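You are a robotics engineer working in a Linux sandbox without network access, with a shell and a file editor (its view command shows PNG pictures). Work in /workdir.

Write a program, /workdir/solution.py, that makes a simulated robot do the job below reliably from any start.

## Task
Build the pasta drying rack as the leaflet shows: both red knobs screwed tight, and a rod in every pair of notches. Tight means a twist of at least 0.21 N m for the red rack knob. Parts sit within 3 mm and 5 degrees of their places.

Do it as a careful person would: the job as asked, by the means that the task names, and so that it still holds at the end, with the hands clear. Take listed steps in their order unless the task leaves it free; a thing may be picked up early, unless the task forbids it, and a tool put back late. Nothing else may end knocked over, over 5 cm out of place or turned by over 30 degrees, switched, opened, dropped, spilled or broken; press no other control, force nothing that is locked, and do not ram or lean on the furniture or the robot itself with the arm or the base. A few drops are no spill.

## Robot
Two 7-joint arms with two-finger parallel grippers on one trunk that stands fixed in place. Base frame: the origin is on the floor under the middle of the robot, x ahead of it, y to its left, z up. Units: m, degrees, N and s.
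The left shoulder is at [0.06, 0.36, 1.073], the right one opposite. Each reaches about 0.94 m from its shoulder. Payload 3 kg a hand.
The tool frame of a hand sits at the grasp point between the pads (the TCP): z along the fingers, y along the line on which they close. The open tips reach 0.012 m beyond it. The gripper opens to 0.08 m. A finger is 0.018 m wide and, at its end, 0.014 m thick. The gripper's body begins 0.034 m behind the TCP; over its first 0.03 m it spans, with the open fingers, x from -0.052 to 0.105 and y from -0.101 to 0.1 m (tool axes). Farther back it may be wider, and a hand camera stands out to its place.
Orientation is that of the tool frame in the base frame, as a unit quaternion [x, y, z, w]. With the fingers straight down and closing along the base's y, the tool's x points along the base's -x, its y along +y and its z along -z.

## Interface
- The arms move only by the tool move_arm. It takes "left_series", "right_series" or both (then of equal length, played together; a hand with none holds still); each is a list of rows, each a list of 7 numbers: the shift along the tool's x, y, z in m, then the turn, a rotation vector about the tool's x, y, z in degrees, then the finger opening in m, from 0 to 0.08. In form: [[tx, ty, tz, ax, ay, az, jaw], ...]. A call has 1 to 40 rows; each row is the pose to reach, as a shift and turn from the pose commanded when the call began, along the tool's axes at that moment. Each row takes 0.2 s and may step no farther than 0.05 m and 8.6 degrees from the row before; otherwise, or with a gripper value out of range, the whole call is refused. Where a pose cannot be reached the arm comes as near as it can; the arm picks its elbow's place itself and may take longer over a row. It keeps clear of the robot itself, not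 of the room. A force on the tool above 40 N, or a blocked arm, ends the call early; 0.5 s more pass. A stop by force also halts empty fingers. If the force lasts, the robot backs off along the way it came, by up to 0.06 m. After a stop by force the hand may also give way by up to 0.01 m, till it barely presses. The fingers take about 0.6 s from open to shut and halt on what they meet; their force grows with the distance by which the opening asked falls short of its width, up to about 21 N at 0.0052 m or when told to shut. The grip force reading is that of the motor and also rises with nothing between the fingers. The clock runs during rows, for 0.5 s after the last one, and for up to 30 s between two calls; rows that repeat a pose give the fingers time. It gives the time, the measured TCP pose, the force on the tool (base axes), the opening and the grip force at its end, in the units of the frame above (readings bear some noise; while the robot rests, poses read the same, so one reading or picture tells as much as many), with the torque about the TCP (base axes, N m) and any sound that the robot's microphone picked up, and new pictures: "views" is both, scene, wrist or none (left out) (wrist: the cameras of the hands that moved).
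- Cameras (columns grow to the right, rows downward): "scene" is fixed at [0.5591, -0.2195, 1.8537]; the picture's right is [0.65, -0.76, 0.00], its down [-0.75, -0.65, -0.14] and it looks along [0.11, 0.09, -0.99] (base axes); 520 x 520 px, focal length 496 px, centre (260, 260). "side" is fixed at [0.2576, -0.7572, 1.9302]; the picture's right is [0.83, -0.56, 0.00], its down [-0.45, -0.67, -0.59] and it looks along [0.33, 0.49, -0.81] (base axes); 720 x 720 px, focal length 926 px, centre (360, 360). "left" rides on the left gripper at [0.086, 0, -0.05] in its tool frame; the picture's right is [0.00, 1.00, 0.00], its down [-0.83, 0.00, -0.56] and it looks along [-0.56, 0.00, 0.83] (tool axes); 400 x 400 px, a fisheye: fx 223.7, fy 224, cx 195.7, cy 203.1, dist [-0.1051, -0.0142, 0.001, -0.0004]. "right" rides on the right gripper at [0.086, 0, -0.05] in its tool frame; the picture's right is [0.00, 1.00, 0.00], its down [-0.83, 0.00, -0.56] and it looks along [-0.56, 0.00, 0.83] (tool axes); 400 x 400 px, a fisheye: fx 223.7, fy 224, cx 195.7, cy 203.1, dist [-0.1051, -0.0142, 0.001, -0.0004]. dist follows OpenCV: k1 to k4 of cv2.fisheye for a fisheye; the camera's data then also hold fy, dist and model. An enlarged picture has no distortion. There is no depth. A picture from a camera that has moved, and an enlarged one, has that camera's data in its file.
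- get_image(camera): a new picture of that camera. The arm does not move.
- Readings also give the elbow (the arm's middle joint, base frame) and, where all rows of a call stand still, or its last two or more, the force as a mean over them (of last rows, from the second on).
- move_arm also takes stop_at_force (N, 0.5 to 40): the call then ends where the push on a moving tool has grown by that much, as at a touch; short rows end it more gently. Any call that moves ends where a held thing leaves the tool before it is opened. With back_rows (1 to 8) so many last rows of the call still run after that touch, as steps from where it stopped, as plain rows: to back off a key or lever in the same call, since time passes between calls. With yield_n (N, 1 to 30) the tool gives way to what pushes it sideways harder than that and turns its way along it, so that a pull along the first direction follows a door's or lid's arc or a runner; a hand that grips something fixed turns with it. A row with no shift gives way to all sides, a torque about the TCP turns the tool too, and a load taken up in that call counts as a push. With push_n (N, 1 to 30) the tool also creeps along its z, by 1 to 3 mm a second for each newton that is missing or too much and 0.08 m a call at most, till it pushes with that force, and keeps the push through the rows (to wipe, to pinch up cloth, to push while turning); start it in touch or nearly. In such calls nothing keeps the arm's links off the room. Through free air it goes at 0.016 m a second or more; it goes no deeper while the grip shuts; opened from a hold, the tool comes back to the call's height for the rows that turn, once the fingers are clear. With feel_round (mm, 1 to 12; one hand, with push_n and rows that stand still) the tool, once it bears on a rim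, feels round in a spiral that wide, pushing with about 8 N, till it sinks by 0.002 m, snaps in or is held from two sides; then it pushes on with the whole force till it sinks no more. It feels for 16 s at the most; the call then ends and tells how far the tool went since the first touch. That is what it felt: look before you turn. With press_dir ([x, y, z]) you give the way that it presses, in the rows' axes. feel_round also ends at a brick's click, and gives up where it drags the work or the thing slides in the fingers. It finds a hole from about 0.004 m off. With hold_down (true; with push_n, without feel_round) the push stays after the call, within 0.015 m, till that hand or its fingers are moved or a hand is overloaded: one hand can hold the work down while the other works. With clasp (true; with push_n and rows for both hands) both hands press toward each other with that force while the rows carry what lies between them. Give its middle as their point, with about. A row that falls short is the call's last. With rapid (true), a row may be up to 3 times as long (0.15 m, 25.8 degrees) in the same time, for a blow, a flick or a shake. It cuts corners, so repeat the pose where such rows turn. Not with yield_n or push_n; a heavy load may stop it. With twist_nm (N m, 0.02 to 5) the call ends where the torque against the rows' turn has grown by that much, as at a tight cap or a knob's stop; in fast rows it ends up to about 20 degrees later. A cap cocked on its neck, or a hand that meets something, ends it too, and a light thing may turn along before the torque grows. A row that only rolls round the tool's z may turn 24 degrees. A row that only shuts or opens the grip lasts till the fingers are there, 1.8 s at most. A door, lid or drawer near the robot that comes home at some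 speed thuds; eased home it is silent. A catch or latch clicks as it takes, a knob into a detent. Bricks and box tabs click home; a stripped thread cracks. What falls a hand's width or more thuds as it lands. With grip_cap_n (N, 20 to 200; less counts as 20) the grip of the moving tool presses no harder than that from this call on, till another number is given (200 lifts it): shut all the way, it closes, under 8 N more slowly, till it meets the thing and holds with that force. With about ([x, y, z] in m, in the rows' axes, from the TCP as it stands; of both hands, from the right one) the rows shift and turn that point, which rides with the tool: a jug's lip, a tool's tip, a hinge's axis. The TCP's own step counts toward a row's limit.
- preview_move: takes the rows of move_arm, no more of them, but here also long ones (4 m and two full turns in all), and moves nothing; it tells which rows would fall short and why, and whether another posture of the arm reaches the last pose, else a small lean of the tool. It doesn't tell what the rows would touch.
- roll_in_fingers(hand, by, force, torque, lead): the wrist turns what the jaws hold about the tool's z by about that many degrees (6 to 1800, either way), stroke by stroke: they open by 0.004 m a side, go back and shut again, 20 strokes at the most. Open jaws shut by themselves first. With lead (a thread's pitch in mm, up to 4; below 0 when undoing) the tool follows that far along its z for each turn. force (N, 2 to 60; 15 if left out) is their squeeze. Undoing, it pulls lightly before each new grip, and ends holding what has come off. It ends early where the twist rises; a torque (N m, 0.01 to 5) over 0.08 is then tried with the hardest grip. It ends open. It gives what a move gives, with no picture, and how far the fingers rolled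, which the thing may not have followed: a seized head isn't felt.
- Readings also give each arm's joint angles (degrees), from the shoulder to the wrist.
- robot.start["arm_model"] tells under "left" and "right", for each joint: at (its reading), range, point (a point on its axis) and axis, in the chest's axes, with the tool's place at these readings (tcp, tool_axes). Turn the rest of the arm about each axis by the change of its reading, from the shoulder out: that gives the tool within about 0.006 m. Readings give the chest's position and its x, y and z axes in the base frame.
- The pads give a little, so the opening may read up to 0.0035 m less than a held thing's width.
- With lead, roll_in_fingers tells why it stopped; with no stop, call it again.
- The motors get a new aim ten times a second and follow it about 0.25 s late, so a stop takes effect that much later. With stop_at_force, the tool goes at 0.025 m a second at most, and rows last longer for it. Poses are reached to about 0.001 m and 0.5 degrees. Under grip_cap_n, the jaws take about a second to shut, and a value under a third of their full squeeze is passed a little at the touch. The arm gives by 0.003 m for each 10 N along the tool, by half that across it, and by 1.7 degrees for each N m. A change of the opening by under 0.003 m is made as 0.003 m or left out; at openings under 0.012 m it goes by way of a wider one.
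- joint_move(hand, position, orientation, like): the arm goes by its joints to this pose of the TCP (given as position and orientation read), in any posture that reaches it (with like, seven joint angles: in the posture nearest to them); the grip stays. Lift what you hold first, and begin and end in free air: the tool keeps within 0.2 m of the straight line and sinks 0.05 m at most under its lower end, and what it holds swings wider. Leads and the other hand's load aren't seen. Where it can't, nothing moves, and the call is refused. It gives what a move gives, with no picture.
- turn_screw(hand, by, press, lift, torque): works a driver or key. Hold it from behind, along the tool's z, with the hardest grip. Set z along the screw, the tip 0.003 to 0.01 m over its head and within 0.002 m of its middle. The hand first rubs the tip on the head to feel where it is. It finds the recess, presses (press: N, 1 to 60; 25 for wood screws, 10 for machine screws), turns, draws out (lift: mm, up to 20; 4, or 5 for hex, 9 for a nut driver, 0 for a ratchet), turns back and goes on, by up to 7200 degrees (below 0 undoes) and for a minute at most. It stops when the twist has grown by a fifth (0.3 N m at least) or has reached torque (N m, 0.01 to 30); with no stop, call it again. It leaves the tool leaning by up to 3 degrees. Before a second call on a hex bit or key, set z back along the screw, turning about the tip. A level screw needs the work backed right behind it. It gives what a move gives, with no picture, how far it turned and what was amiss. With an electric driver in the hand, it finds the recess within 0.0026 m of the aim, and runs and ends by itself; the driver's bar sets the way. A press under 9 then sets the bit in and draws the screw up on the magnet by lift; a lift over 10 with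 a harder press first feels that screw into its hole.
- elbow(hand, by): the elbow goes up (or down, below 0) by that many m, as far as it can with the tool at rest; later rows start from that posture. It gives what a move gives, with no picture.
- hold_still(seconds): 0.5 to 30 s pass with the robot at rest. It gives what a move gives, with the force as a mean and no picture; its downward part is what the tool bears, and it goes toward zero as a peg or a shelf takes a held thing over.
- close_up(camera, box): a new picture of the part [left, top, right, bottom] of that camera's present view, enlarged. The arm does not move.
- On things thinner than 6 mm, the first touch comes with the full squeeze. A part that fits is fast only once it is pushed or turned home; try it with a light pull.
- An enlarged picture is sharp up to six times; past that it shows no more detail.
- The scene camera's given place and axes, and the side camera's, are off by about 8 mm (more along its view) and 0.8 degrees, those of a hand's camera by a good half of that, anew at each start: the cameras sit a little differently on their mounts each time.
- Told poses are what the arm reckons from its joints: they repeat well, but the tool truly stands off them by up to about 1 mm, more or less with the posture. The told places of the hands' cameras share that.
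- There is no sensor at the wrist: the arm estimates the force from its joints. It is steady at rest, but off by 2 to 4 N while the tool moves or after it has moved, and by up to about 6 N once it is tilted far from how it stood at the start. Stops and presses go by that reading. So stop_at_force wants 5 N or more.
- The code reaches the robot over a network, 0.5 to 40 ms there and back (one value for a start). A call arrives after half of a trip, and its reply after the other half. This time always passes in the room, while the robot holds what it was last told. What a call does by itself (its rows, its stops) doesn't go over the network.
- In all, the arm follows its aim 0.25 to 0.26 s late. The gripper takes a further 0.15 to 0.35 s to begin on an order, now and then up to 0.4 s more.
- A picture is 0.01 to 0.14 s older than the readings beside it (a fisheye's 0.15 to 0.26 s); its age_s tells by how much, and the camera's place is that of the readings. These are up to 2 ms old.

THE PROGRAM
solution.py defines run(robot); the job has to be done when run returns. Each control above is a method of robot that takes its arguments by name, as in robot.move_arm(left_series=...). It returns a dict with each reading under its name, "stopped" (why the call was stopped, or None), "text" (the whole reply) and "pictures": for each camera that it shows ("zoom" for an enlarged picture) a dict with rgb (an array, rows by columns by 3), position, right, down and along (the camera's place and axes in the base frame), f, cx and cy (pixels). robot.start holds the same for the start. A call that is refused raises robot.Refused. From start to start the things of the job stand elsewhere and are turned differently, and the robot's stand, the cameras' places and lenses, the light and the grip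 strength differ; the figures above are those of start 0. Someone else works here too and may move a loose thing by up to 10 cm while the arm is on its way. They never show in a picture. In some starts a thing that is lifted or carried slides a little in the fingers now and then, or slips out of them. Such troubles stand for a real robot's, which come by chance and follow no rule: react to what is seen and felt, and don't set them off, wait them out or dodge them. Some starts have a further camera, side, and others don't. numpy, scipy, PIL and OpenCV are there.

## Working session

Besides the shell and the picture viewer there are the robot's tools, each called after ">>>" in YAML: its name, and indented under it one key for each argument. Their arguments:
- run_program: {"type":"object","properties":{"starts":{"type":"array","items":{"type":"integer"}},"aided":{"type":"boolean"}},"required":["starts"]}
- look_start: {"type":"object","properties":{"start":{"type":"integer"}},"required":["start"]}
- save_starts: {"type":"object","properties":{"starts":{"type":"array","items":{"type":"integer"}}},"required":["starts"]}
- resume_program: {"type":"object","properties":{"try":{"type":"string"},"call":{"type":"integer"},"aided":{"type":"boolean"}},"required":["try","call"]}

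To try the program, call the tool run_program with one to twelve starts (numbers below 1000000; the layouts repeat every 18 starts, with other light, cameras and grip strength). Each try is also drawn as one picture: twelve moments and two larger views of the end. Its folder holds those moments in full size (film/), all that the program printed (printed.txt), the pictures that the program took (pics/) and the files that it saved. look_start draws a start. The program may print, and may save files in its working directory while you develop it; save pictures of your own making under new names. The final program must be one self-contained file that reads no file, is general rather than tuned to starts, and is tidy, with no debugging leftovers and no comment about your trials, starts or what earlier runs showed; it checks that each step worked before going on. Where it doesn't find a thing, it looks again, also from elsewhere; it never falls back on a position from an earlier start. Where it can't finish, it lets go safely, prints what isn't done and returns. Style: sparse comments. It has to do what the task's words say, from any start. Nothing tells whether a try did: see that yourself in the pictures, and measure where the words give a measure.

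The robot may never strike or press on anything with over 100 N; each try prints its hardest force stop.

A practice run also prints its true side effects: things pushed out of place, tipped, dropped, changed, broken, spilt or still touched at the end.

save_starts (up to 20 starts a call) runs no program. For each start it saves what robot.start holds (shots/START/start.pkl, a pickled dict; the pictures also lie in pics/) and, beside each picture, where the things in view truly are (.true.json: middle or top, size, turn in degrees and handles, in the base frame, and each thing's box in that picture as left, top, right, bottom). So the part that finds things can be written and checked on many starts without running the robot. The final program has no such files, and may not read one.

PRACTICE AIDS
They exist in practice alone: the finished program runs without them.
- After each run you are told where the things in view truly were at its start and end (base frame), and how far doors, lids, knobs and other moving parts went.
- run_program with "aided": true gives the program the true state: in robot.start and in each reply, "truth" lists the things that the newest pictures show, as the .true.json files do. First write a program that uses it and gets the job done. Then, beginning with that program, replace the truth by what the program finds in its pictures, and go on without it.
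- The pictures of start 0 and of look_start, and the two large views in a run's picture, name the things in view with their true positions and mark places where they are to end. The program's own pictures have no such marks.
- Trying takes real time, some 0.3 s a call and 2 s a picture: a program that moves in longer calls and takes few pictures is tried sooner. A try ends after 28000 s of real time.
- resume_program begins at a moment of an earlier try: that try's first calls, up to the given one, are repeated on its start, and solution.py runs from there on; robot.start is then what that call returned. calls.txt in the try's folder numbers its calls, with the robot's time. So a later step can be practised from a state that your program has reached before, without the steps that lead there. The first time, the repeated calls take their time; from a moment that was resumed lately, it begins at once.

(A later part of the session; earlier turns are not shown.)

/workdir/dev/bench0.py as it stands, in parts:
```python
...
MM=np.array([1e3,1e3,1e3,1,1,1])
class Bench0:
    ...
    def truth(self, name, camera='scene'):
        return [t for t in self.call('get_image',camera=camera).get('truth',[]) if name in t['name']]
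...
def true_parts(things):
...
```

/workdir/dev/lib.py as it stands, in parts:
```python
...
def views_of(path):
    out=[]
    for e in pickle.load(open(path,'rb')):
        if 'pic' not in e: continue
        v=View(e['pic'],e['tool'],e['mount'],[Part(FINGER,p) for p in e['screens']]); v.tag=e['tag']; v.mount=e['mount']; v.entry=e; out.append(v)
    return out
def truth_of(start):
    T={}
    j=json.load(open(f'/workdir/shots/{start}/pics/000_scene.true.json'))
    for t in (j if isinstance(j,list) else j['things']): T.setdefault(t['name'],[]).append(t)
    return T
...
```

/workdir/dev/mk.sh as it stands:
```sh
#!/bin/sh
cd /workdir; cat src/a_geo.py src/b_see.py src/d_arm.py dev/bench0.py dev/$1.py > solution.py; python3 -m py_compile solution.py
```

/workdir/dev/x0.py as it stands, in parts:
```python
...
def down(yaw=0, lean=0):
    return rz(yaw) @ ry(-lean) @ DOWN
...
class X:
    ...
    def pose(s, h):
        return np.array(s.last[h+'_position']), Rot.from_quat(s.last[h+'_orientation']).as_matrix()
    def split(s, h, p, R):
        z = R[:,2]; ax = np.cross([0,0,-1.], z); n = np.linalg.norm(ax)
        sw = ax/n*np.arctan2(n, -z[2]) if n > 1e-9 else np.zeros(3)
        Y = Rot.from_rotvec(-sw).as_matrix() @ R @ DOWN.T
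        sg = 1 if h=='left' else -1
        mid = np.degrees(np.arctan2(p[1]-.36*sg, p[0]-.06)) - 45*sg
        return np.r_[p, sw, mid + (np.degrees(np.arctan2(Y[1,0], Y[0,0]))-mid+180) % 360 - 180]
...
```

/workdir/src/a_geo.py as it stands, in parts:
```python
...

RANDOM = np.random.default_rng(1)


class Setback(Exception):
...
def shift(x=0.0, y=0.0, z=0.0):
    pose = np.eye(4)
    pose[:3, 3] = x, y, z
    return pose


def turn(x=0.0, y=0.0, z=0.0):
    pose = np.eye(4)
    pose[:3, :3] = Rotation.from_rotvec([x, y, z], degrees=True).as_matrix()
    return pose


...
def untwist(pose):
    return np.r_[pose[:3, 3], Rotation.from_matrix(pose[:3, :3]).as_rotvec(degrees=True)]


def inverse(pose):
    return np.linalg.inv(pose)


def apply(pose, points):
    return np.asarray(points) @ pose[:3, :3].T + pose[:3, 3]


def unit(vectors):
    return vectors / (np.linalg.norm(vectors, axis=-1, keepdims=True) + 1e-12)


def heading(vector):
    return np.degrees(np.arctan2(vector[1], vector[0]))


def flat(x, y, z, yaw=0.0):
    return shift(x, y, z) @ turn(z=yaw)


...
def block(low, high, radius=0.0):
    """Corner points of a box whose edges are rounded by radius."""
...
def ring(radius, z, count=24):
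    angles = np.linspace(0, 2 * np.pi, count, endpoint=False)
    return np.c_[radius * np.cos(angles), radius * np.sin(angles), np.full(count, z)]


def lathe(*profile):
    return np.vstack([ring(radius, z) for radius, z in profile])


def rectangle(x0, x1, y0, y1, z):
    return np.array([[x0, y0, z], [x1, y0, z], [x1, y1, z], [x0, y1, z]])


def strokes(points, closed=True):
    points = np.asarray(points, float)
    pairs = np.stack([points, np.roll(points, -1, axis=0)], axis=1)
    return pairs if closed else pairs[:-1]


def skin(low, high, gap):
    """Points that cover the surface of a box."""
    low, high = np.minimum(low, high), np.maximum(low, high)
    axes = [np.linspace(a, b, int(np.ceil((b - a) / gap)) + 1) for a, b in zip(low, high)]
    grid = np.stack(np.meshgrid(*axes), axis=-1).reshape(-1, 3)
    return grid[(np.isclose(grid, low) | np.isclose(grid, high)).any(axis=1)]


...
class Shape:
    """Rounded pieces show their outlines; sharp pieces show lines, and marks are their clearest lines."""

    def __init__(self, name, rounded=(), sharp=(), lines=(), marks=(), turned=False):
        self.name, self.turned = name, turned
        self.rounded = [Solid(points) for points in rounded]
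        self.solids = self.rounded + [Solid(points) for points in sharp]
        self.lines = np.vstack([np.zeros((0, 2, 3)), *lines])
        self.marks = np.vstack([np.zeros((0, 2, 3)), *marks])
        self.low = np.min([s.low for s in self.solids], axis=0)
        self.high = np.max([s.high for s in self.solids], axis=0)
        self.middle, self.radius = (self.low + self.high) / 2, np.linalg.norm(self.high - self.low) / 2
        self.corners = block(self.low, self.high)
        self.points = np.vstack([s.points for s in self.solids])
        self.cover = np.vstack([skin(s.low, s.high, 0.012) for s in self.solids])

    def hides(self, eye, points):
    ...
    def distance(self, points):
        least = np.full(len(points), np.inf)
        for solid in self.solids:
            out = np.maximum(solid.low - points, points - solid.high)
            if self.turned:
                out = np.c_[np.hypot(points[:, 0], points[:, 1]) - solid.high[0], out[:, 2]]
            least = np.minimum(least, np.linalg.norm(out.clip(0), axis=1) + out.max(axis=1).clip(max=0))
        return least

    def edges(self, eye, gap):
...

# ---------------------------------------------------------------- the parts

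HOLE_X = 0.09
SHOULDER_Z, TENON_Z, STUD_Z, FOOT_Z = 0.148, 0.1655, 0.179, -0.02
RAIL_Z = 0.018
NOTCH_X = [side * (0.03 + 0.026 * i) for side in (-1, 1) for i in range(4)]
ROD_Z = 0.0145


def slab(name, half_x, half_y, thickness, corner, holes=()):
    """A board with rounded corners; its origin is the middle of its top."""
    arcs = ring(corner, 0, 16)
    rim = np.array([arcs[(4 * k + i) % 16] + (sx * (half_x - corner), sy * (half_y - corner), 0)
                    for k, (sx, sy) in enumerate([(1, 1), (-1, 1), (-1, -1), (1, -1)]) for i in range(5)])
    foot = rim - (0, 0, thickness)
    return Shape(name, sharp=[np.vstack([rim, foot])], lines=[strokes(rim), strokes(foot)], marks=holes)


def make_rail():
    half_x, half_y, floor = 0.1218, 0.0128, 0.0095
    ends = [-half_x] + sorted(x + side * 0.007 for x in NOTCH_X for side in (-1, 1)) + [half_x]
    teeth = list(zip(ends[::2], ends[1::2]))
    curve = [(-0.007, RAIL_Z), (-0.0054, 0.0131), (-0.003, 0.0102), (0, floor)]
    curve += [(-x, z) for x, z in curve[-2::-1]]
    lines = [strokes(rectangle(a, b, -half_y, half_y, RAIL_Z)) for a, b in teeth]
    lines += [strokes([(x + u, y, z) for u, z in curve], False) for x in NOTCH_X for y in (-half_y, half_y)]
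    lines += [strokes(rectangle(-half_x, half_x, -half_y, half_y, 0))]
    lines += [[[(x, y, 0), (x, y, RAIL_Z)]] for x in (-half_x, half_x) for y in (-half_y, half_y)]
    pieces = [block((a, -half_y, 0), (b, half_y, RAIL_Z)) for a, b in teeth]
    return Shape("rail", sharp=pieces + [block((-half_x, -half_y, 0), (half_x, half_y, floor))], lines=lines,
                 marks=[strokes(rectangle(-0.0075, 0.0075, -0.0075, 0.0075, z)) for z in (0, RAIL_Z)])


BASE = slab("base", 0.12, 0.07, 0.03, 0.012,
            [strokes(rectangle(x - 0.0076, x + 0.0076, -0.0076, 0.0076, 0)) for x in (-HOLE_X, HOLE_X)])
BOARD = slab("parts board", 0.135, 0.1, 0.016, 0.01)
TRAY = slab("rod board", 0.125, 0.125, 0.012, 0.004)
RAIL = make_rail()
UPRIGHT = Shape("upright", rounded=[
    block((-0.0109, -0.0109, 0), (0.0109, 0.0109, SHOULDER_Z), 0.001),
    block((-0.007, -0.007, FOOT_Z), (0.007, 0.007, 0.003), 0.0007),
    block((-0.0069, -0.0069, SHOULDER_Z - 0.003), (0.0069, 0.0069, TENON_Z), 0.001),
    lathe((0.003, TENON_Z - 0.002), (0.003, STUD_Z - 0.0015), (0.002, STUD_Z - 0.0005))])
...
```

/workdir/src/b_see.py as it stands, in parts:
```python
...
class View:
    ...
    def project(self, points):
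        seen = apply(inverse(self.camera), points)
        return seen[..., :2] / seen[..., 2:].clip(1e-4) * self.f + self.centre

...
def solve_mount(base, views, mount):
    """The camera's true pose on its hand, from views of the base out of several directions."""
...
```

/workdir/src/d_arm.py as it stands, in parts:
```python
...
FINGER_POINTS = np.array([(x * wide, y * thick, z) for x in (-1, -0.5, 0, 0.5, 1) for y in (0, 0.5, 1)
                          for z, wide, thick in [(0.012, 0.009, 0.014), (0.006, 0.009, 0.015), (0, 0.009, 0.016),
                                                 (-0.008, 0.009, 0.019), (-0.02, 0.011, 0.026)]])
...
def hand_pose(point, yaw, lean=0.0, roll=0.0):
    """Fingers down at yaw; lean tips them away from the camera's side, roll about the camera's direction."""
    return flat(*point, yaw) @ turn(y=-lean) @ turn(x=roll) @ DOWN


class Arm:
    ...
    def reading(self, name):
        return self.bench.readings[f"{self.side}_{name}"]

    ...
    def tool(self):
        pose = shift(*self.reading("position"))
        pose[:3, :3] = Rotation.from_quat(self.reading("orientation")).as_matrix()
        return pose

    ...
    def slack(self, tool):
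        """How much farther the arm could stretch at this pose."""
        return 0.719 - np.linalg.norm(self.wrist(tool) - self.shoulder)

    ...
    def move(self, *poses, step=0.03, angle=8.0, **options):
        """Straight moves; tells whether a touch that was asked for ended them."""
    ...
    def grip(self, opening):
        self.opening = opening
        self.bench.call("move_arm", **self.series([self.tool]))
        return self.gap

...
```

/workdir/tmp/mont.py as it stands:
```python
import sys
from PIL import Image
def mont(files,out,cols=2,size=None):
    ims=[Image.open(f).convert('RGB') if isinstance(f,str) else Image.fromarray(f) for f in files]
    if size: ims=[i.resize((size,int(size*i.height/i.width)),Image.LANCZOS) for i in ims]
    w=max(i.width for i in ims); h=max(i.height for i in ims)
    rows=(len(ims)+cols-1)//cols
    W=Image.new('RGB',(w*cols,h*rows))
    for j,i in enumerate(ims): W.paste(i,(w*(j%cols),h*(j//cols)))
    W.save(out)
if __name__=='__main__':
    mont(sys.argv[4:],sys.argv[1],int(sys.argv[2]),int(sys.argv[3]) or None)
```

View /workdir/runs/019_start14/film.png

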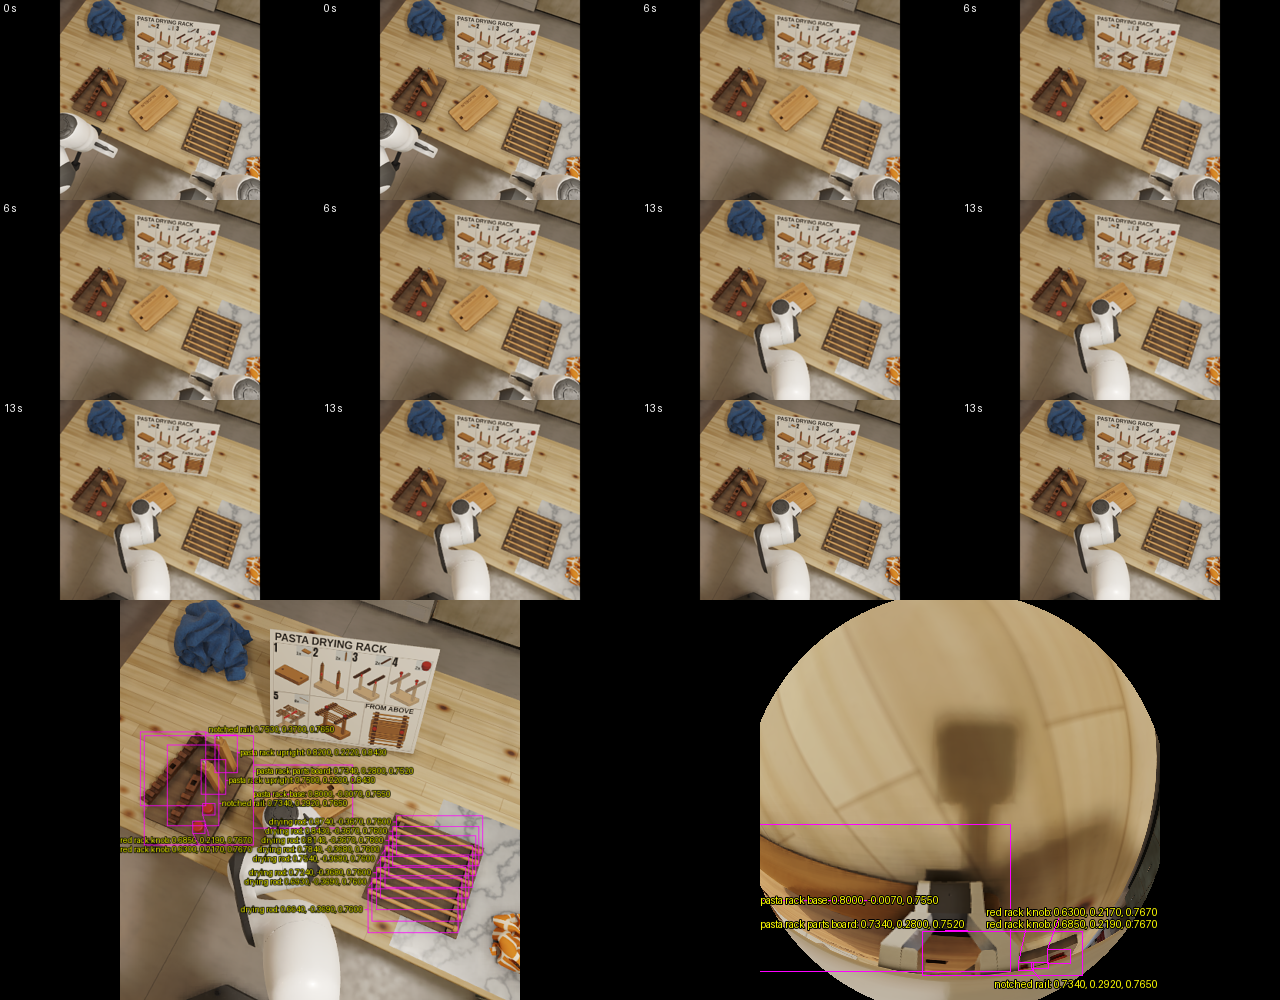

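```bash
cd /workdir; cat > dev/e12.py <<'E'
def main(b, robot):
    L,R=b.left,b.right
    b.verbose=False
    for a in (L,R):
        p=a.tool[:3,3]; a.move(hand_pose((min(p[0],.6),p[1],1.07),0))
    L.move(hand_pose((.5,.45,1.07),0))
    def now():
        for cam in ('scene','side'):
            t=true_parts(b.truth('base',cam))
            if t: return t['base'][0].pose
    base=true_parts(robot.start['truth'])['base'][0].pose
    base=flat(*base[:3,3],(heading(base[:3,0])+90)%180-90)
    def push(arm,spot,n,motion,opening,lean,rise,flip=0):
        nonlocal base
        P=apply(base,(*spot,0)); N=base[:3,:3]@[*n,0]
        T=hand_pose((0,0,0),heading(N)+flip,lean)
        f=apply(T,FINGER_POINTS); low=f[:,2].min()
        z=.745-low; inside=f[f[:,2]+z<.772]
        T=shift(*(P-N*(inside@N).max())[:2],z)@T
        print('slack %.3f'%arm.slack(T),'lean',lean,'rise',rise)
        arm.grip(opening); arm.move(shift(0,0,.2)@T,shift(*-.008*N[:2],.04)@T,shift(*-.008*N)@T)
        ways=[shift(z=rise*(i+1)/len(motion))@base@m@inverse(base)@T for i,m in enumerate(motion)]
        arm.move(T); F=[]
        for w in ways:
            st=arm.move(w,step=.005,angle=1.5,stop_at_force=20); F.append((*np.round(base[:3,:3].T@arm.reading('contact_force')).astype(int).tolist(),round((arm.tool[2,3]-z)*1e3)))
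            if st: break
        print('  ',F)
        arm.move(shift(*-.006*(base@motion[-1])[:3,:3]@[*n,0])@arm.tool); arm.move(shift(z=.2)@arm.tool); 
        arm.move(hand_pose((.5,arm.sign*.4,1.05),0))
        new=now(); 
        if (new[:3,0]@(base@motion[-1])[:3,0])<0: new=new@turn(z=180)
        print('   wanted',(untwist(motion[-1])*MM)[[0,1,5]].round(),'got',(untwist(inverse(base)@new)*MM)[[0,1,5]].round(),'now',new[:2,3],heading(new[:3,0])); base=new
    arc=lambda cx,cy,a:[shift(cx,cy)@turn(z=t)@shift(-cx,-cy) for t in np.linspace(0,a,6)[1:]]
    line=lambda x,y:[shift(x*t,y*t) for t in np.linspace(0,1,6)[1:]]
    push(R,(-.055,-.07),(0,1),arc(.2,0,-15),.08,0,0)
    push(L,(-.055,.07),(0,-1),arc(.2,0,15),.08,0,.008)
    push(R,(-.03,-.07),(0,1),line(-.02,.05),.08,0,.004)
    push(L,(-.03,.07),(0,-1),line(-.025,-.05),.08,-15,.008)
    push(R,(-.03,-.07),(0,1),line(-.025,.05),.08,15,.008)
E
dev/mk.sh e12
```

```text
(no output)
```

>>> run_program:
  starts: [14]
  aided: true

```text
start 14: the program ran to its end; ended at 31 s after 18 calls; force stops 0; side effects: none; picture: runs/020_start14/film.png
truly, at the start (base frame, m): pasta rack base middle [0.783, -0.031, 0.755], turned 157.0 degrees; pasta rack upright middle [0.82, 0.222, 0.843], turned -89.0 degrees; notched rail middle [0.753, 0.37, 0.765], turned -99.0 degrees; pasta rack upright middle [0.75, 0.22, 0.843], turned -89.0 degrees; notched rail middle [0.734, 0.292, 0.765], turned -89.0 degrees; drying rod middle [0.664, -0.369, 0.76], turned -179.0 degrees; drying rod middle [0.693, -0.369, 0.76], turned 1.0 degrees; drying rod middle [0.724, -0.368, 0.76], turned -179.0 degrees; drying rod middle [0.754, -0.368, 0.76], turned -179.0 degrees; drying rod middle [0.784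, -0.368, 0.76], turned -179.0 degrees; drying rod middle [0.814, -0.367, 0.76], turned -179.0 degrees; drying rod middle [0.843, -0.367, 0.76], turned 1.0 degrees; drying rod middle [0.874, -0.367, 0.76], turned -179.0 degrees; red rack knob middle [0.685, 0.219, 0.767], turned -89.0 degrees; red rack knob middle [0.63, 0.217, 0.767], turned -89.0 degrees; rod board middle [0.769, -0.368, 0.752], turned -89.0 degrees
truly, at the end (base frame, m): pasta rack base middle [0.813, 0.011, 0.755], turned 142.0 degrees; pasta rack upright middle [0.82, 0.222, 0.843], turned -89.0 degrees; notched rail middle [0.753, 0.37, 0.765], turned -99.0 degrees; pasta rack upright middle [0.75, 0.22, 0.843], turned -89.0 degrees; notched rail middle [0.734, 0.292, 0.765], turned -89.0 degrees; drying rod middle [0.664, -0.369, 0.76], turned -179.0 degrees; drying rod middle [0.693, -0.369, 0.76], turned 1.0 degrees; drying rod middle [0.724, -0.368, 0.76], turned -179.0 degrees; drying rod middle [0.754, -0.368, 0.76], turned -179.0 degrees; drying rod middle [0.784, -0.368, 0.76], turned -179.0 degrees; drying rod middle [0.814, -0.367, 0.76], turned -179.0 degrees; drying rod middle [0.843, -0.367, 0.76], turned 1.0 degrees; drying rod middle [0.874, -0.367, 0.76], turned -179.0 degrees; red rack knob middle [0.685, 0.219, 0.767], turned -89.0 degrees; red rack knob middle [0.63, 0.217, 0.767], turned -89.0 degrees; pasta rack parts board middle [0.734, 0.28, 0.752], turned -89.0 degrees
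slack 0.098 lean 0 rise 0
   [(-1, -6, 3, 1), (-1, -4, -1, 0), (-1, -2, -1, 0), (-2, -3, 1, 0), (-3, -5, 2, 0)]
   wanted [  7.  52. -15.] got [ 11.  50. -15.] now [0.813 0.011] -38.00000000000003
slack -0.001 lean 0 rise 0.008
SETBACK left hand: out of reach
```

```bash
cd /workdir; python3 - <<'E'
import pickle
st=pickle.load(open('shots/0/start.pkl','rb')); print(st['arm_model']['left']['range'],st['arm_model']['right']['range'])
E
cat > tmp/t9.py <<'E'
exec(open('/workdir/dev/lib.py').read())
ims=[]
for s in (0,1,2,3,4,5,7,8):
    V=[v for v in views_of(f'runs/008_start{s}/log.pkl') if v.tag in 'LR']
    for v in (V[1],V[4]):
        c=np.log(cv2.GaussianBlur(np.float32(v.rgb),(0,0),1)+6)
        f=np.dstack([c[...,0]-c[...,1],c[...,1]-c[...,2],c[...,1]])
        m=f[:280].reshape(-1,3); m=m[(m[:,1]>.2)&(m[:,0]<.2)&(m[:,2]>np.percentile(m[:,2],40))]; t=np.median(m,axis=0); print(s,v.tag,t)
        g=f-t
        if s in (0,2,5,7):
            ims+=[v.rgb,cv2.applyColorMap(np.uint8(np.clip(g[...,0]*300+40,0,255)),cv2.COLORMAP_TURBO)[...,::-1],cv2.applyColorMap(np.uint8(np.clip(g[...,1]*250+128,0,255)),cv2.COLORMAP_TURBO)[...,::-1]]
mont(ims,'tmp/a.png',6,330)
E
python3 tmp/t9.py
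```

```text
[[-164.0, 164.0], [-99.0, 99.0], [-164.0, 164.0], [6.0, 174.0], [-164.0, 164.0], [-33.0, 179.0], [-209.0, 119.0]] [[-164.0, 164.0], [-99.0, 99.0], [-164.0, 164.0], [6.0, 174.0], [-164.0, 164.0], [-33.0, 179.0], [-209.0, 119.0]]
0 L [0.1299 0.3358 5.1472]
0 R [0.1473 0.3365 5.2483]
1 L [0.1577 0.3369 5.1172]
1 R [0.1168 0.2645 5.1773]
2 L [0.128  0.2801 5.1525]
2 R [0.0671 0.2424 5.1875]
3 L [0.1214 0.2907 5.1448]
3 R [0.1536 0.2772 5.163 ]
4 L [0.1074 0.284  5.0542]
4 R [0.1433 0.2897 5.1743]
5 L [0.1348 0.3156 5.1827]
5 R [0.1051 0.2683 5.0984]
7 L [0.1286 0.2571 5.0374]
7 R [0.1366 0.2275 5.0528]
8 L [0.1566 0.3454 5.0667]
8 R [0.1548 0.2875 5.2745]
```

View /workdir/tmp/a.png

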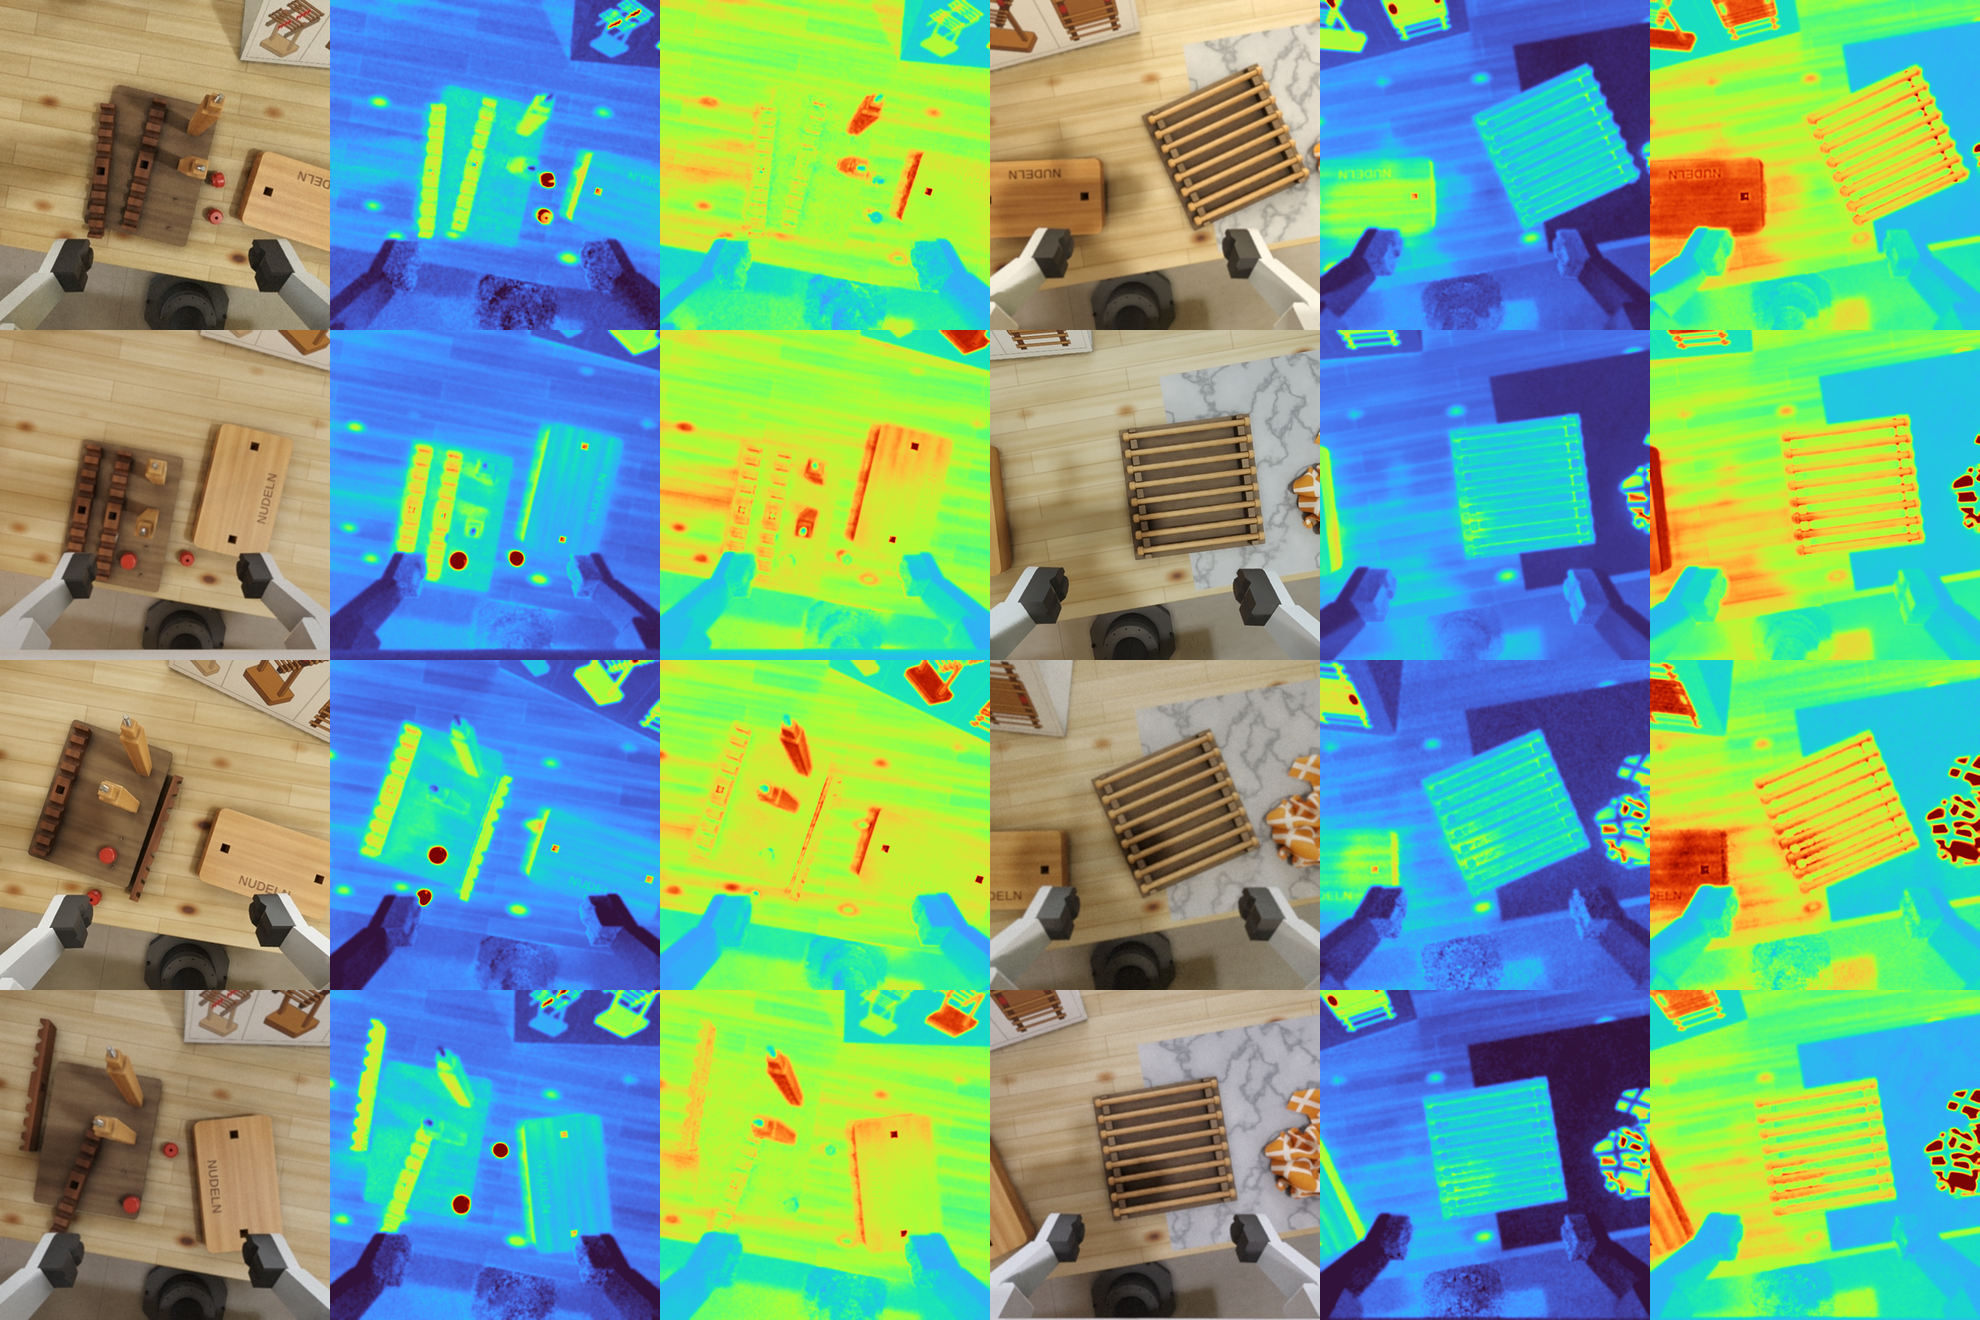

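```bash
cd /workdir; cp -r src tmp/src_v0; python3 - <<'E'
import re
s=open('src/a_geo.py').read()
head,tail=s.split('# ---------------------------------------------------------------- the parts')
head=head.replace('''    def __init__(self, name, rounded=(), sharp=(), lines=(), marks=(), turned=False):
        self.name, self.turned = name, turned
''','''    def __init__(self, name, colour, rounded=(), sharp=(), lines=(), marks=(), turned=False):
        self.name, self.colour, self.turned = name, colour, turned
''')
head=head.replace('''        self.cover = np.vstack([skin(s.low, s.high, 0.012) for s in self.solids])
''','''        self.boxes = np.array([(s.low, s.high) for s in self.solids])
        self.cover = np.vstack([skin(s.low, s.high, 0.012) for s in self.solids])
''')
head=head.replace('''        least = np.full(len(points), np.inf)
        for solid in self.solids:
            out = np.maximum(solid.low - points, points - solid.high)
            if self.turned:
                out = np.c_[np.hypot(points[:, 0], points[:, 1]) - solid.high[0], out[:, 2]]
            least = np.minimum(least, np.linalg.norm(out.clip(0), axis=1) + out.max(axis=1).clip(max=0))
        return least
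''','''        if self.turned:
            points = np.c_[np.hypot(points[:, 0], points[:, 1]), np.zeros(len(points)), points[:, 2]]
        out = np.maximum(self.boxes[:, None, 0] - points, points - self.boxes[:, None, 1])
        return (np.linalg.norm(out.clip(0), axis=2) + out.max(axis=2).clip(max=0)).min(axis=0)
''')
head=head.replace('''def flat(x, y, z, yaw=0.0):''','''def angle_between(one, other):
    return np.degrees(np.arccos(np.clip(unit(one) @ unit(other), -1, 1)))


def wrap(angle, period=360):
    return (angle + period / 2) % period - period / 2


def flat(x, y, z, yaw=0.0):''')
head=head.replace('RANDOM = np.random.default_rng(1)\n','RANDOM = np.random.default_rng(1)\nUP = np.array([0.0, 0.0, 1.0])\n')
tail='''

HOLE_X = 0.09
FOOT_Z, RAIL_SEAT_Z, TENON_Z, KNOB_SEAT_Z, STUD_Z = -0.019, 0.15, 0.1665, 0.168, 0.18
RAIL_Z, ROD_Z = 0.018, 0.0145
NOTCH_X = sorted(side * (0.03 + 0.026 * i) for side in (-1, 1) for i in range(4))
BOARD_HOLES, BOARD_PEGS = [(0.015, -0.06), (0.085, -0.06)], [(-0.05, -0.06), (-0.105, -0.06)]


def slab(name, colour, half_x, half_y, thickness, corner, holes=(), pegs=()):
    """A board with rounded corners; its origin is the middle of its top."""
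    arcs = ring(corner, 0, 16)
    rim = np.array([arcs[(4 * k + i) % 16] + (sx * (half_x - corner), sy * (half_y - corner), 0)
                    for k, (sx, sy) in enumerate([(1, 1), (-1, 1), (-1, -1), (1, -1)]) for i in range(5)])
    foot = rim - (0, 0, thickness)
    pegs = [lathe((0.0025, 0), (0.0025, 0.008)) + (x, y, 0) for x, y in pegs]
    return Shape(name, colour, sharp=[np.vstack([rim, foot]), *pegs], lines=[strokes(rim), strokes(foot)], marks=holes)


def make_rail():
    half_x, half_y, floor = 0.1218, 0.0128, 0.0095
    ends = [-half_x] + [x + side * 0.007 for x in NOTCH_X for side in (-1, 1)] + [half_x]
    teeth = list(zip(ends[::2], ends[1::2]))
    curve = [(-0.007, RAIL_Z), (-0.0054, 0.0131), (-0.003, 0.0102), (0, floor)]
    curve += [(-x, z) for x, z in curve[-2::-1]]
    lines = [strokes(rectangle(a, b, -half_y, half_y, RAIL_Z)) for a, b in teeth]
    lines += [strokes([(x + u, y, z) for u, z in curve], False) for x in NOTCH_X for y in (-half_y, half_y)]
    lines += [strokes(rectangle(-half_x, half_x, -half_y, half_y, 0))]
    lines += [[[(x, y, 0), (x, y, RAIL_Z)]] for x in (-half_x, half_x) for y in (-half_y, half_y)]
    pieces = [block((a, -half_y, 0), (b, half_y, RAIL_Z)) for a, b in teeth]
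    pieces += [block((-half_x, -half_y, 0), (half_x, half_y, floor))]
    return Shape("rail", "brown", sharp=pieces, lines=lines,
                 marks=[strokes(rectangle(-0.0075, 0.0075, -0.0075, 0.0075, z)) for z in (0, RAIL_Z)])


BASE = slab("base", "wood", 0.12, 0.07, 0.03, 0.012,
            holes=[strokes(rectangle(x - 0.0076, x + 0.0076, -0.0076, 0.0076, 0)) for x in (-HOLE_X, HOLE_X)])
BOARD = slab("parts board", "dark", 0.135, 0.1, 0.016, 0.01, pegs=BOARD_PEGS)
TRAY = slab("rod board", "stained", 0.125, 0.125, 0.008, 0.003)
RAIL = make_rail()
UPRIGHT = Shape("upright", "wood", rounded=[
    block((-0.0109, -0.0109, 0.001), (0.0109, 0.0109, RAIL_SEAT_Z - 0.001), 0.001),
    block((-0.007, -0.007, FOOT_Z), (0.007, 0.007, 0.004), 0.0007),
    block((-0.0069, -0.0069, RAIL_SEAT_Z - 0.004), (0.0069, 0.0069, TENON_Z), 0.001),
    lathe((0.003, TENON_Z - 0.002), (0.003, STUD_Z - 0.0015), (0.002, STUD_Z - 0.0005))])
KNOB = Shape("knob", "red", turned=True,
             rounded=[lathe((0.011, 0.004), (0.0145, 0.008), (0.0145, 0.018), (0.014, 0.02), (0.0125, 0.0215),
                            (0.0105, 0.022)), lathe((0.011, 0), (0.011, 0.004))],
             lines=[strokes(ring(0.011, 0)), strokes(ring(0.0145, 0.008))], marks=[strokes(ring(0.0034, 0, 12))])
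ROD = Shape("rod", "wood", turned=True, rounded=[lathe((0.005, -0.108), (0.005, 0.108))] + [
    lathe(*[(r, side * z) for r, z in [(0.0062, 0.1055), (0.0075, 0.107), (0.0075, 0.1125), (0.0065, 0.1155),
                                       (0.004, 0.1165)]]) for side in (-1, 1)])
FINGER = Shape("finger", None, sharp=[np.vstack([block((-0.01, 0, -0.008), (0.01, 0.016, 0.013)),
                                                 block((-0.012, 0, -0.04), (0.012, 0.028, -0.02))])])
PALM = Shape("palm", None, sharp=[block((-0.02, -0.1, -0.06), (0.02, 0.1, -0.0335))])


class Part:
    def __init__(self, shape, pose):
        self.shape, self.pose = shape, pose

    @property
    def middle(self):
        return apply(self.pose, self.shape.middle)

    @property
    def corners(self):
        return apply(self.pose, self.shape.corners)

    @property
    def lowest(self):
        return apply(self.pose, self.shape.points)[:, 2].min()

    @property
    def tilt(self):
        return angle_between(self.pose[:3, 2], UP)

    def hides(self, eye, points):
        back = inverse(self.pose)
        return self.shape.hides(apply(back, eye), apply(back, points))

    def distance(self, points, within=0.1):
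        """Distances of points from the part; beyond within they are only rough."""
        points = apply(inverse(self.pose), points)
        distances = np.maximum(self.shape.low - points, points - self.shape.high).max(axis=1)
        near = distances < within
        if near.any():
            distances[near] = self.shape.distance(points[near])
        return distances


def resting(shape, attitude, x, y, floor):
    """The part in this attitude with its middle over (x, y), lying on a floor."""
    middle = apply(attitude, shape.middle)
    return Part(shape, shift(x - middle[0], y - middle[1], floor - Part(shape, attitude).lowest) @ attitude)


'''
open('src/a_geo.py','w').write(head+'# ---------------------------------------------------------------- the parts'+tail)
E
cat > src/c_find.py <<'E'
# ---------------------------------------------------------------- finding things

CELL = 0.002
GRID = np.stack(np.meshgrid(np.arange(0.48, 1.06, CELL), np.arange(-0.86, 0.86, CELL), indexing="ij"), axis=-1)


def band(values, low, high, soft):
    return np.clip((values - low) / soft + 0.5, 0, 1) * np.clip((high - values) / soft + 0.5, 0, 1)


def sample(image, spots):
    spots = np.float32(spots).clip(-9, 9999)
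    return cv2.remap(image, spots[..., 0], spots[..., 1], cv2.INTER_LINEAR)


def uncovered(view, screens):
    """Weights for a picture's pixels: none behind screens, most where it looks straight down."""
    rows, columns = np.indices(view.rgb.shape[:2])
    rays = unit(np.dstack([columns - view.centre[0], rows - view.centre[1], np.full(rows.shape, view.f)]))
    weights = np.float32((-rays @ view.camera[2, :3]).clip(0) ** 8)
    for screen in [*view.screens, *screens]:
        for solid in screen.shape.solids:
            hull = cv2.convexHull(np.int32(view.project(apply(screen.pose, solid.points)).clip(-9999, 9999).round()))
            cv2.fillConvexPoly(weights, hull, 0)
            cv2.polylines(weights, [hull], True, 0, 3)
    return weights


def colour_maps(view, table):
    """How well each pixel matches each material, judged against the colour of the table."""
    red, green, blue = np.moveaxis(np.log(cv2.GaussianBlur(np.float32(view.rgb), (0, 0), 0.7) + 6), 2, 0)
    tones = np.dstack([red - green, green - blue, green])
    spots = view.project(np.dstack([GRID[::3, ::3], np.full(GRID[::3, ::3].shape[:2], table)]))
    usual = sample(tones, spots)[sample(uncovered(view, ()), spots) > 0.05]
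    usual = likely = usual[usual[:, 2] > np.percentile(usual[:, 2], 35)]
    likely = likely[likely[:, 1] - likely[:, 0] > np.percentile(likely[:, 1] - likely[:, 0], 60)]
    tone = np.median(likely, axis=0)
    for _ in range(5):
        tone = np.average(usual, axis=0, weights=np.exp(-(((usual - tone) / (0.04, 0.08, 0.4)) ** 2).sum(axis=1)) + 1e-9)
    redness, yellowness, brightness = np.moveaxis(np.float32(tones - tone), 2, 0)
    stained = band(redness, 0.07, 9, 0.06)
    return {"table": band(redness, -0.07, 0.11, 0.04) * band(yellowness, -0.13, 0.5, 0.06),
            "stained": stained,
            "wood": band(redness, 0.06, 0.5, 0.06) * band(yellowness, -0.1, 9, 0.1) * band(brightness, -0.6, 9, 0.5),
            "dark": stained * band(brightness, -9, -0.45, 0.3),
            "brown": band(redness, 0.27, 0.7, 0.14) * band(brightness, -9, -0.4, 0.3),
            "red": band(redness, 0.55, 9, 0.3) * band(yellowness, -9, 0.12, 0.15)}


class Survey:
    """The table from above, put together from wide pictures."""

    def __init__(self, views, table, screens=()):
        self.views, self.table, self.screens = views, table, list(screens)
        self.maps = [colour_maps(view, table) for view in views]
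        self.weights = [uncovered(view, screens) for view in views]

    def read(self, colour, points):
        """The match with a material at an array of points, and the weight of the views that show them."""
        total = weight = 0
        for view, maps, weights in zip(self.views, self.maps, self.weights):
            spots = view.project(points)
            here = sample(weights, spots)
            total, weight = total + here * sample(maps[colour], spots), weight + here
        return total / (weight + 1e-4), weight

    def plan(self, colour, z):
        match, weight = self.read(colour, np.dstack([GRID, np.full(GRID.shape[:2], z)]))
        return np.float32(np.where(weight > 1e-3, match, 0.3))

    def likeness(self, part):
        """How much of the part shows in its own colour."""
        points = apply(part.pose, part.shape.middle + (part.shape.cover - part.shape.middle) * 0.6)
        match, weight = self.read(part.shape.colour, points[None])
        return match[weight > 1e-3].mean() if (weight > 1e-3).any() else 0.0

    def bars(self, colour, z, length, width, count):
        """Places (x, y, yaw) where a rectangle of this material stands out most."""
        plan, rim = self.plan(colour, z), np.clip(width / 2, 0.008, 0.014)
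        reach = int(np.hypot(length / 2 + rim, width / 2 + rim) / CELL) + 1
        offsets = np.stack(np.mgrid[-reach:reach + 1, -reach:reach + 1], axis=-1) * CELL
        yaws = np.arange(0, 180, 2.5) if length > 0.1 else [0.0]
        best, which = np.full(plan.shape, -1.0), np.zeros(plan.shape)
        for yaw in yaws:
            beyond = (np.abs(offsets @ turn(z=yaw)[:2, :2]) - (length / 2, width / 2)).max(axis=2)
            inside = band(beyond, -0.02, 0, CELL) + 0.3 * band(beyond, -9, -0.02, CELL)
            outside = band(beyond, 0.002, 0.002 + rim, CELL)
            score = cv2.filter2D(plan, -1, np.float32(inside / inside.sum() - 0.7 * outside / outside.sum()))
            which, best = np.where(score > best, yaw, which), np.maximum(score, best)
        return self.peaks(best, which, length, width, count)

    def posts(self, count):
        """Places where something slim and wooden stands."""
        grid = GRID[::2, ::2]
        total = weight = 0
        for (view, maps, weights), rise in itertools.product(zip(self.views, self.maps, self.weights), (0.05, 0.1, 0.15)):
            points = np.dstack([grid, np.full(grid.shape[:2], self.table + 0.02 + rise)])
            aside = 0.022 * unit(np.cross(points - view.eye, UP))
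            middle, left, right = (sample(maps["wood"], view.project(points + k * aside)) for k in (0, -1, 1))
            here = np.float32(sample(weights, view.project(points)) > 0.01)
            total, weight = total + here * (middle - 0.3 * (left + right)), weight + here
        score = cv2.resize(np.float32(total / (weight + 1.5)), GRID.shape[1::-1])
        return self.peaks(cv2.GaussianBlur(score, (0, 0), 2), np.zeros(score.shape), 0.03, 0.03, count)

    @staticmethod
    def peaks(score, yaws, length, width, count):
        found = []
        while len(found) < count and score.max() > 0.12:
            cell = np.unravel_index(score.argmax(), score.shape)
            found.append((*GRID[cell], yaws[cell]))
            away = np.abs((GRID - GRID[cell]) @ turn(z=yaws[cell])[:2, :2])
            score = np.where((away < (0.6 * length + 0.006, 0.6 * width + 0.006)).all(axis=2), -1, score)
        return found

    def ground(self, parts):
        """For each cell, how far it lies within the table's usable top."""
        bare = np.uint8(self.plan("table", self.table) > 0.5)
        for part in parts:
            cells = np.vstack([(part.corners[:, :2] - GRID[0, 0])[:, ::-1] / CELL + way for way in ring(7, 0, 8)[:, :2]])
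            if part.shape in (BASE, BOARD) or part.corners[:, 0].min() > GRID[bare > 0][:, 0].min() + 0.01:
                cv2.fillConvexPoly(bare, cv2.convexHull(np.int32(cells)), 1)
        bare = cv2.morphologyEx(cv2.medianBlur(bare, 5), cv2.MORPH_CLOSE, np.ones((21, 21)), borderValue=0)
        return cv2.distanceTransform(bare, cv2.DIST_L2, 5) * CELL


E
cat > tmp/t10.py <<'E'
exec(open('/workdir/dev/lib.py').read())
ims=[]
for s in (0,1,2,3,4,5,7,8):
    V=views_of(f'runs/008_start{s}/log.pkl'); T=truth_of(s)
    b=T['pasta rack base'][0]; base=Part(BASE,flat(*(np.array(b['centre'])+[0,0,.015]),b['yaw']))
    for side in ('left','right'):
        vs=[v for v in V if v.tag=='cal'+side]
        m,p,w=solve_mount(base,vs,vs[0].mount)
        for v in V:
            if v.tag==side[0].upper(): v.camera=v.tool@m; v.screens=v.screens+[Part(PALM,v.tool)]
    t=time.time()
    S=Survey([v for v in V if v.tag in 'LR'],.74)
    def rep(name,key,found,off=0):
        out=[]
        for x,y,yaw in found:
            d=[(np.hypot(x-t['centre'][0],y-t['centre'][1]),wrap(yaw-t['yaw']-off,180)) for t in T.get(key,[])] or [(9,0)]
            e=min(d); out.append('%d/%d'%(e[0]*1e3,e[1]) if e[0]<.03 else '(%.2f,%.2f)'%(x,y))
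        print('  ',name,out)
    print(s)
    rep('base','pasta rack base',S.bars('wood',.77,.24,.14,3))
    rep('board','pasta rack parts board',S.bars('dark',.756,.27,.2,3),90)
    rep('tray','rod board',S.bars('stained',.748,.25,.25,3))
    rep('rail','notched rail',S.bars('brown',.768,.244,.026,4),90)
    rep('knob','red rack knob',S.bars('red',.765,.024,.024,4))
    rep('rod','drying rod',S.bars('wood',.76,.233,.01,11),90)
    rep('post','pasta rack upright',S.posts(4))
    print('  t',time.time()-t)
    if s in (0,5,7):
        for c,z in [('table',.74),('wood',.765),('dark',.756),('brown',.768),('red',.765)]: ims.append(np.dstack([np.uint8(S.plan(c,z)*255)]*3).transpose(1,0,2)[::-1])
cv2.imwrite('tmp/a.png',cv2.resize(np.hstack(ims),None,fx=.46,fy=.46,interpolation=cv2.INTER_AREA))
E
python3 tmp/t10.py
```

```text
0
   base ['2/0', '(0.82,-0.38)', '(0.72,-0.41)']
   board ['14/6', '(0.77,-0.39)', '(0.78,0.17)']
   tray ['(0.77,-0.39)', '(0.74,0.27)', '(0.69,-0.02)']
   rail ['0/1', '1/-1', '(1.05,-0.11)', '(0.64,-0.64)']
   knob ['2/-18', '3/27', '(1.06,-0.58)', '(1.06,0.58)']
   rod ['1/0', '2/0', '5/0', '2/0', '4/0', '2/0', '4/0', '4/0', '(0.80,-0.04)', '(0.67,-0.02)', '(0.80,-0.49)']
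   post ['(0.79,0.07)', '8/-86', '(0.79,0.00)', '11/-86']
  t 5.953614950180054
1
   base ['1/0', '(1.06,0.71)', '(0.70,-0.52)']
   board ['(0.78,0.43)', '(0.77,-0.21)', '(0.74,0.31)']
   tray ['4/0', '(0.77,0.41)', '(0.71,0.11)']
   rail ['3/0', '3/0', '(0.69,-0.54)', '(0.67,-0.55)']
   knob ['0/23', '3/86', '(1.06,-0.53)', '(1.06,0.55)']
   rod ['(0.57,-0.44)', '(0.81,0.11)', '1/0', '0/0', '(1.01,0.73)', '1/0', '(1.02,0.70)', '0/2', '1/0', '(0.82,0.11)', '2/0']
   post ['4/-70', '11/-70', '(0.79,0.14)', '(0.79,0.17)']
  t 5.803822994232178
2
   base ['0/0', '(0.81,-0.33)', '(0.71,-0.61)']
   board ['(0.71,0.33)', '(0.76,-0.32)', '(0.64,-0.32)']
   tray ['2/0', '(0.69,0.35)', '(0.80,0.15)']
   rail ['3/-1', '3/-1', '27/18', '(0.86,0.39)']
   knob ['3/-55', '4/28', '(0.48,0.18)', '(0.48,-0.04)']
   rod ['0/0', '0/0', '1/0', '2/0', '0/0', '0/0', '1/0', '0/0', '(0.79,0.04)', '(0.81,0.16)', '(0.70,0.43)']
   post ['8/-89', '(0.84,0.12)', '(0.72,0.44)', '(0.76,-0.64)']
  t 5.924905061721802
3
   base ['0/0', '(0.82,-0.19)', '(0.72,-0.17)']
   board ['(0.74,0.47)', '(0.77,-0.18)', '(0.64,-0.19)']
   tray ['3/0', '(0.75,0.45)', '(0.77,0.12)']
   rail ['0/0', '2/0', '(0.72,-0.49)', '(0.69,-0.49)']
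   knob ['2/-65', '3/32', '(0.48,-0.02)', '(1.06,0.56)']
   rod ['0/0', '0/0', '2/0', '2/0', '2/0', '1/0', '2/0', '4/0', '(0.57,-0.24)', '(0.71,0.69)', '(0.85,0.18)']
   post ['(0.73,0.61)', '(0.72,0.63)', '5/-78', '(0.74,0.24)']
  t 6.175340890884399
4
   base ['1/0', '(0.82,-0.31)', '(0.71,-0.59)']
   board ['2/0', '(0.74,-0.30)', '(0.86,-0.34)']
   tray ['(0.77,-0.30)', '(0.76,0.36)', '(0.84,0.09)']
   rail ['1/1', '0/0', '21/-16', '(0.64,-0.57)']
   knob ['0/82', '2/-27', '(1.06,-0.51)', '(1.06,0.59)']
   rod ['1/0', '0/0', '2/0', '0/0', '1/0', '1/0', '1/0', '3/0', '(0.86,0.08)', '(0.72,0.10)', '(0.57,-0.39)']
   post ['12/88', '(0.74,0.01)', '6/88', '(0.81,0.01)']
  t 5.742625713348389
5
   base ['1/1', '(0.72,-0.59)', '(0.82,-0.28)']
   board ['4/-1', '(0.77,-0.29)', '(0.76,0.26)']
   tray ['(0.77,-0.29)', '(0.77,0.36)', '(0.76,-0.58)']
   rail ['3/-1', '5/1', '(1.03,0.03)', '(1.05,-0.02)']
   knob ['3/57', '3/-58', '(1.06,-0.57)', '(1.06,0.59)']
   rod ['5/1', '2/1', '4/1', '2/1', '4/1', '0/1', '3/1', '1/-1', '(0.79,0.06)', '(0.76,-0.62)', '(0.66,0.05)']
   post ['11/-81', '9/-81', '(0.79,0.12)', '(0.75,-0.47)']
  t 5.58136773109436
7
   base ['1/-1', '(0.82,-0.27)', '(0.72,-0.59)']
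   board ['1/-2', '(0.77,-0.27)', '(0.64,-0.29)']
   tray ['(0.77,-0.27)', '(0.78,0.40)', '(0.72,0.16)']
   rail ['2/1', '7/-11', '(0.62,-0.57)', '(0.69,-0.59)']
   knob ['2/-78', '1/23', '(0.48,-0.16)', '(0.48,-0.38)']
   rod ['0/0', '0/0', '0/0', '1/0', '0/0', '0/0', '0/0', '0/0', '(0.76,0.05)', '(0.72,0.17)', '(0.57,-0.38)']
   post ['12/-90', '(0.69,0.17)', '7/-90', '(0.80,0.14)']
  t 5.586067199707031
8
   base ['2/1', '(0.82,-0.32)', '(0.72,-0.32)']
   board ['1/0', '(0.77,-0.32)', '(0.64,-0.34)']
   tray ['(0.77,-0.32)', '(0.78,0.34)', '(0.74,0.03)']
   rail ['0/0', '6/0', '(1.05,-0.03)', '(0.65,-0.63)']
   knob ['2/-18', '3/41', '(1.06,-0.57)', '(1.06,0.56)']
   rod ['2/0', '0/0', '0/0', '2/0', '0/0', '0/0', '2/0', '0/0', '(0.80,-0.06)', '(0.73,0.05)', '(0.63,0.31)']
   post ['4/88', '9/88', '(0.72,0.04)', '(0.68,-0.53)']
  t 5.79055643081665
```

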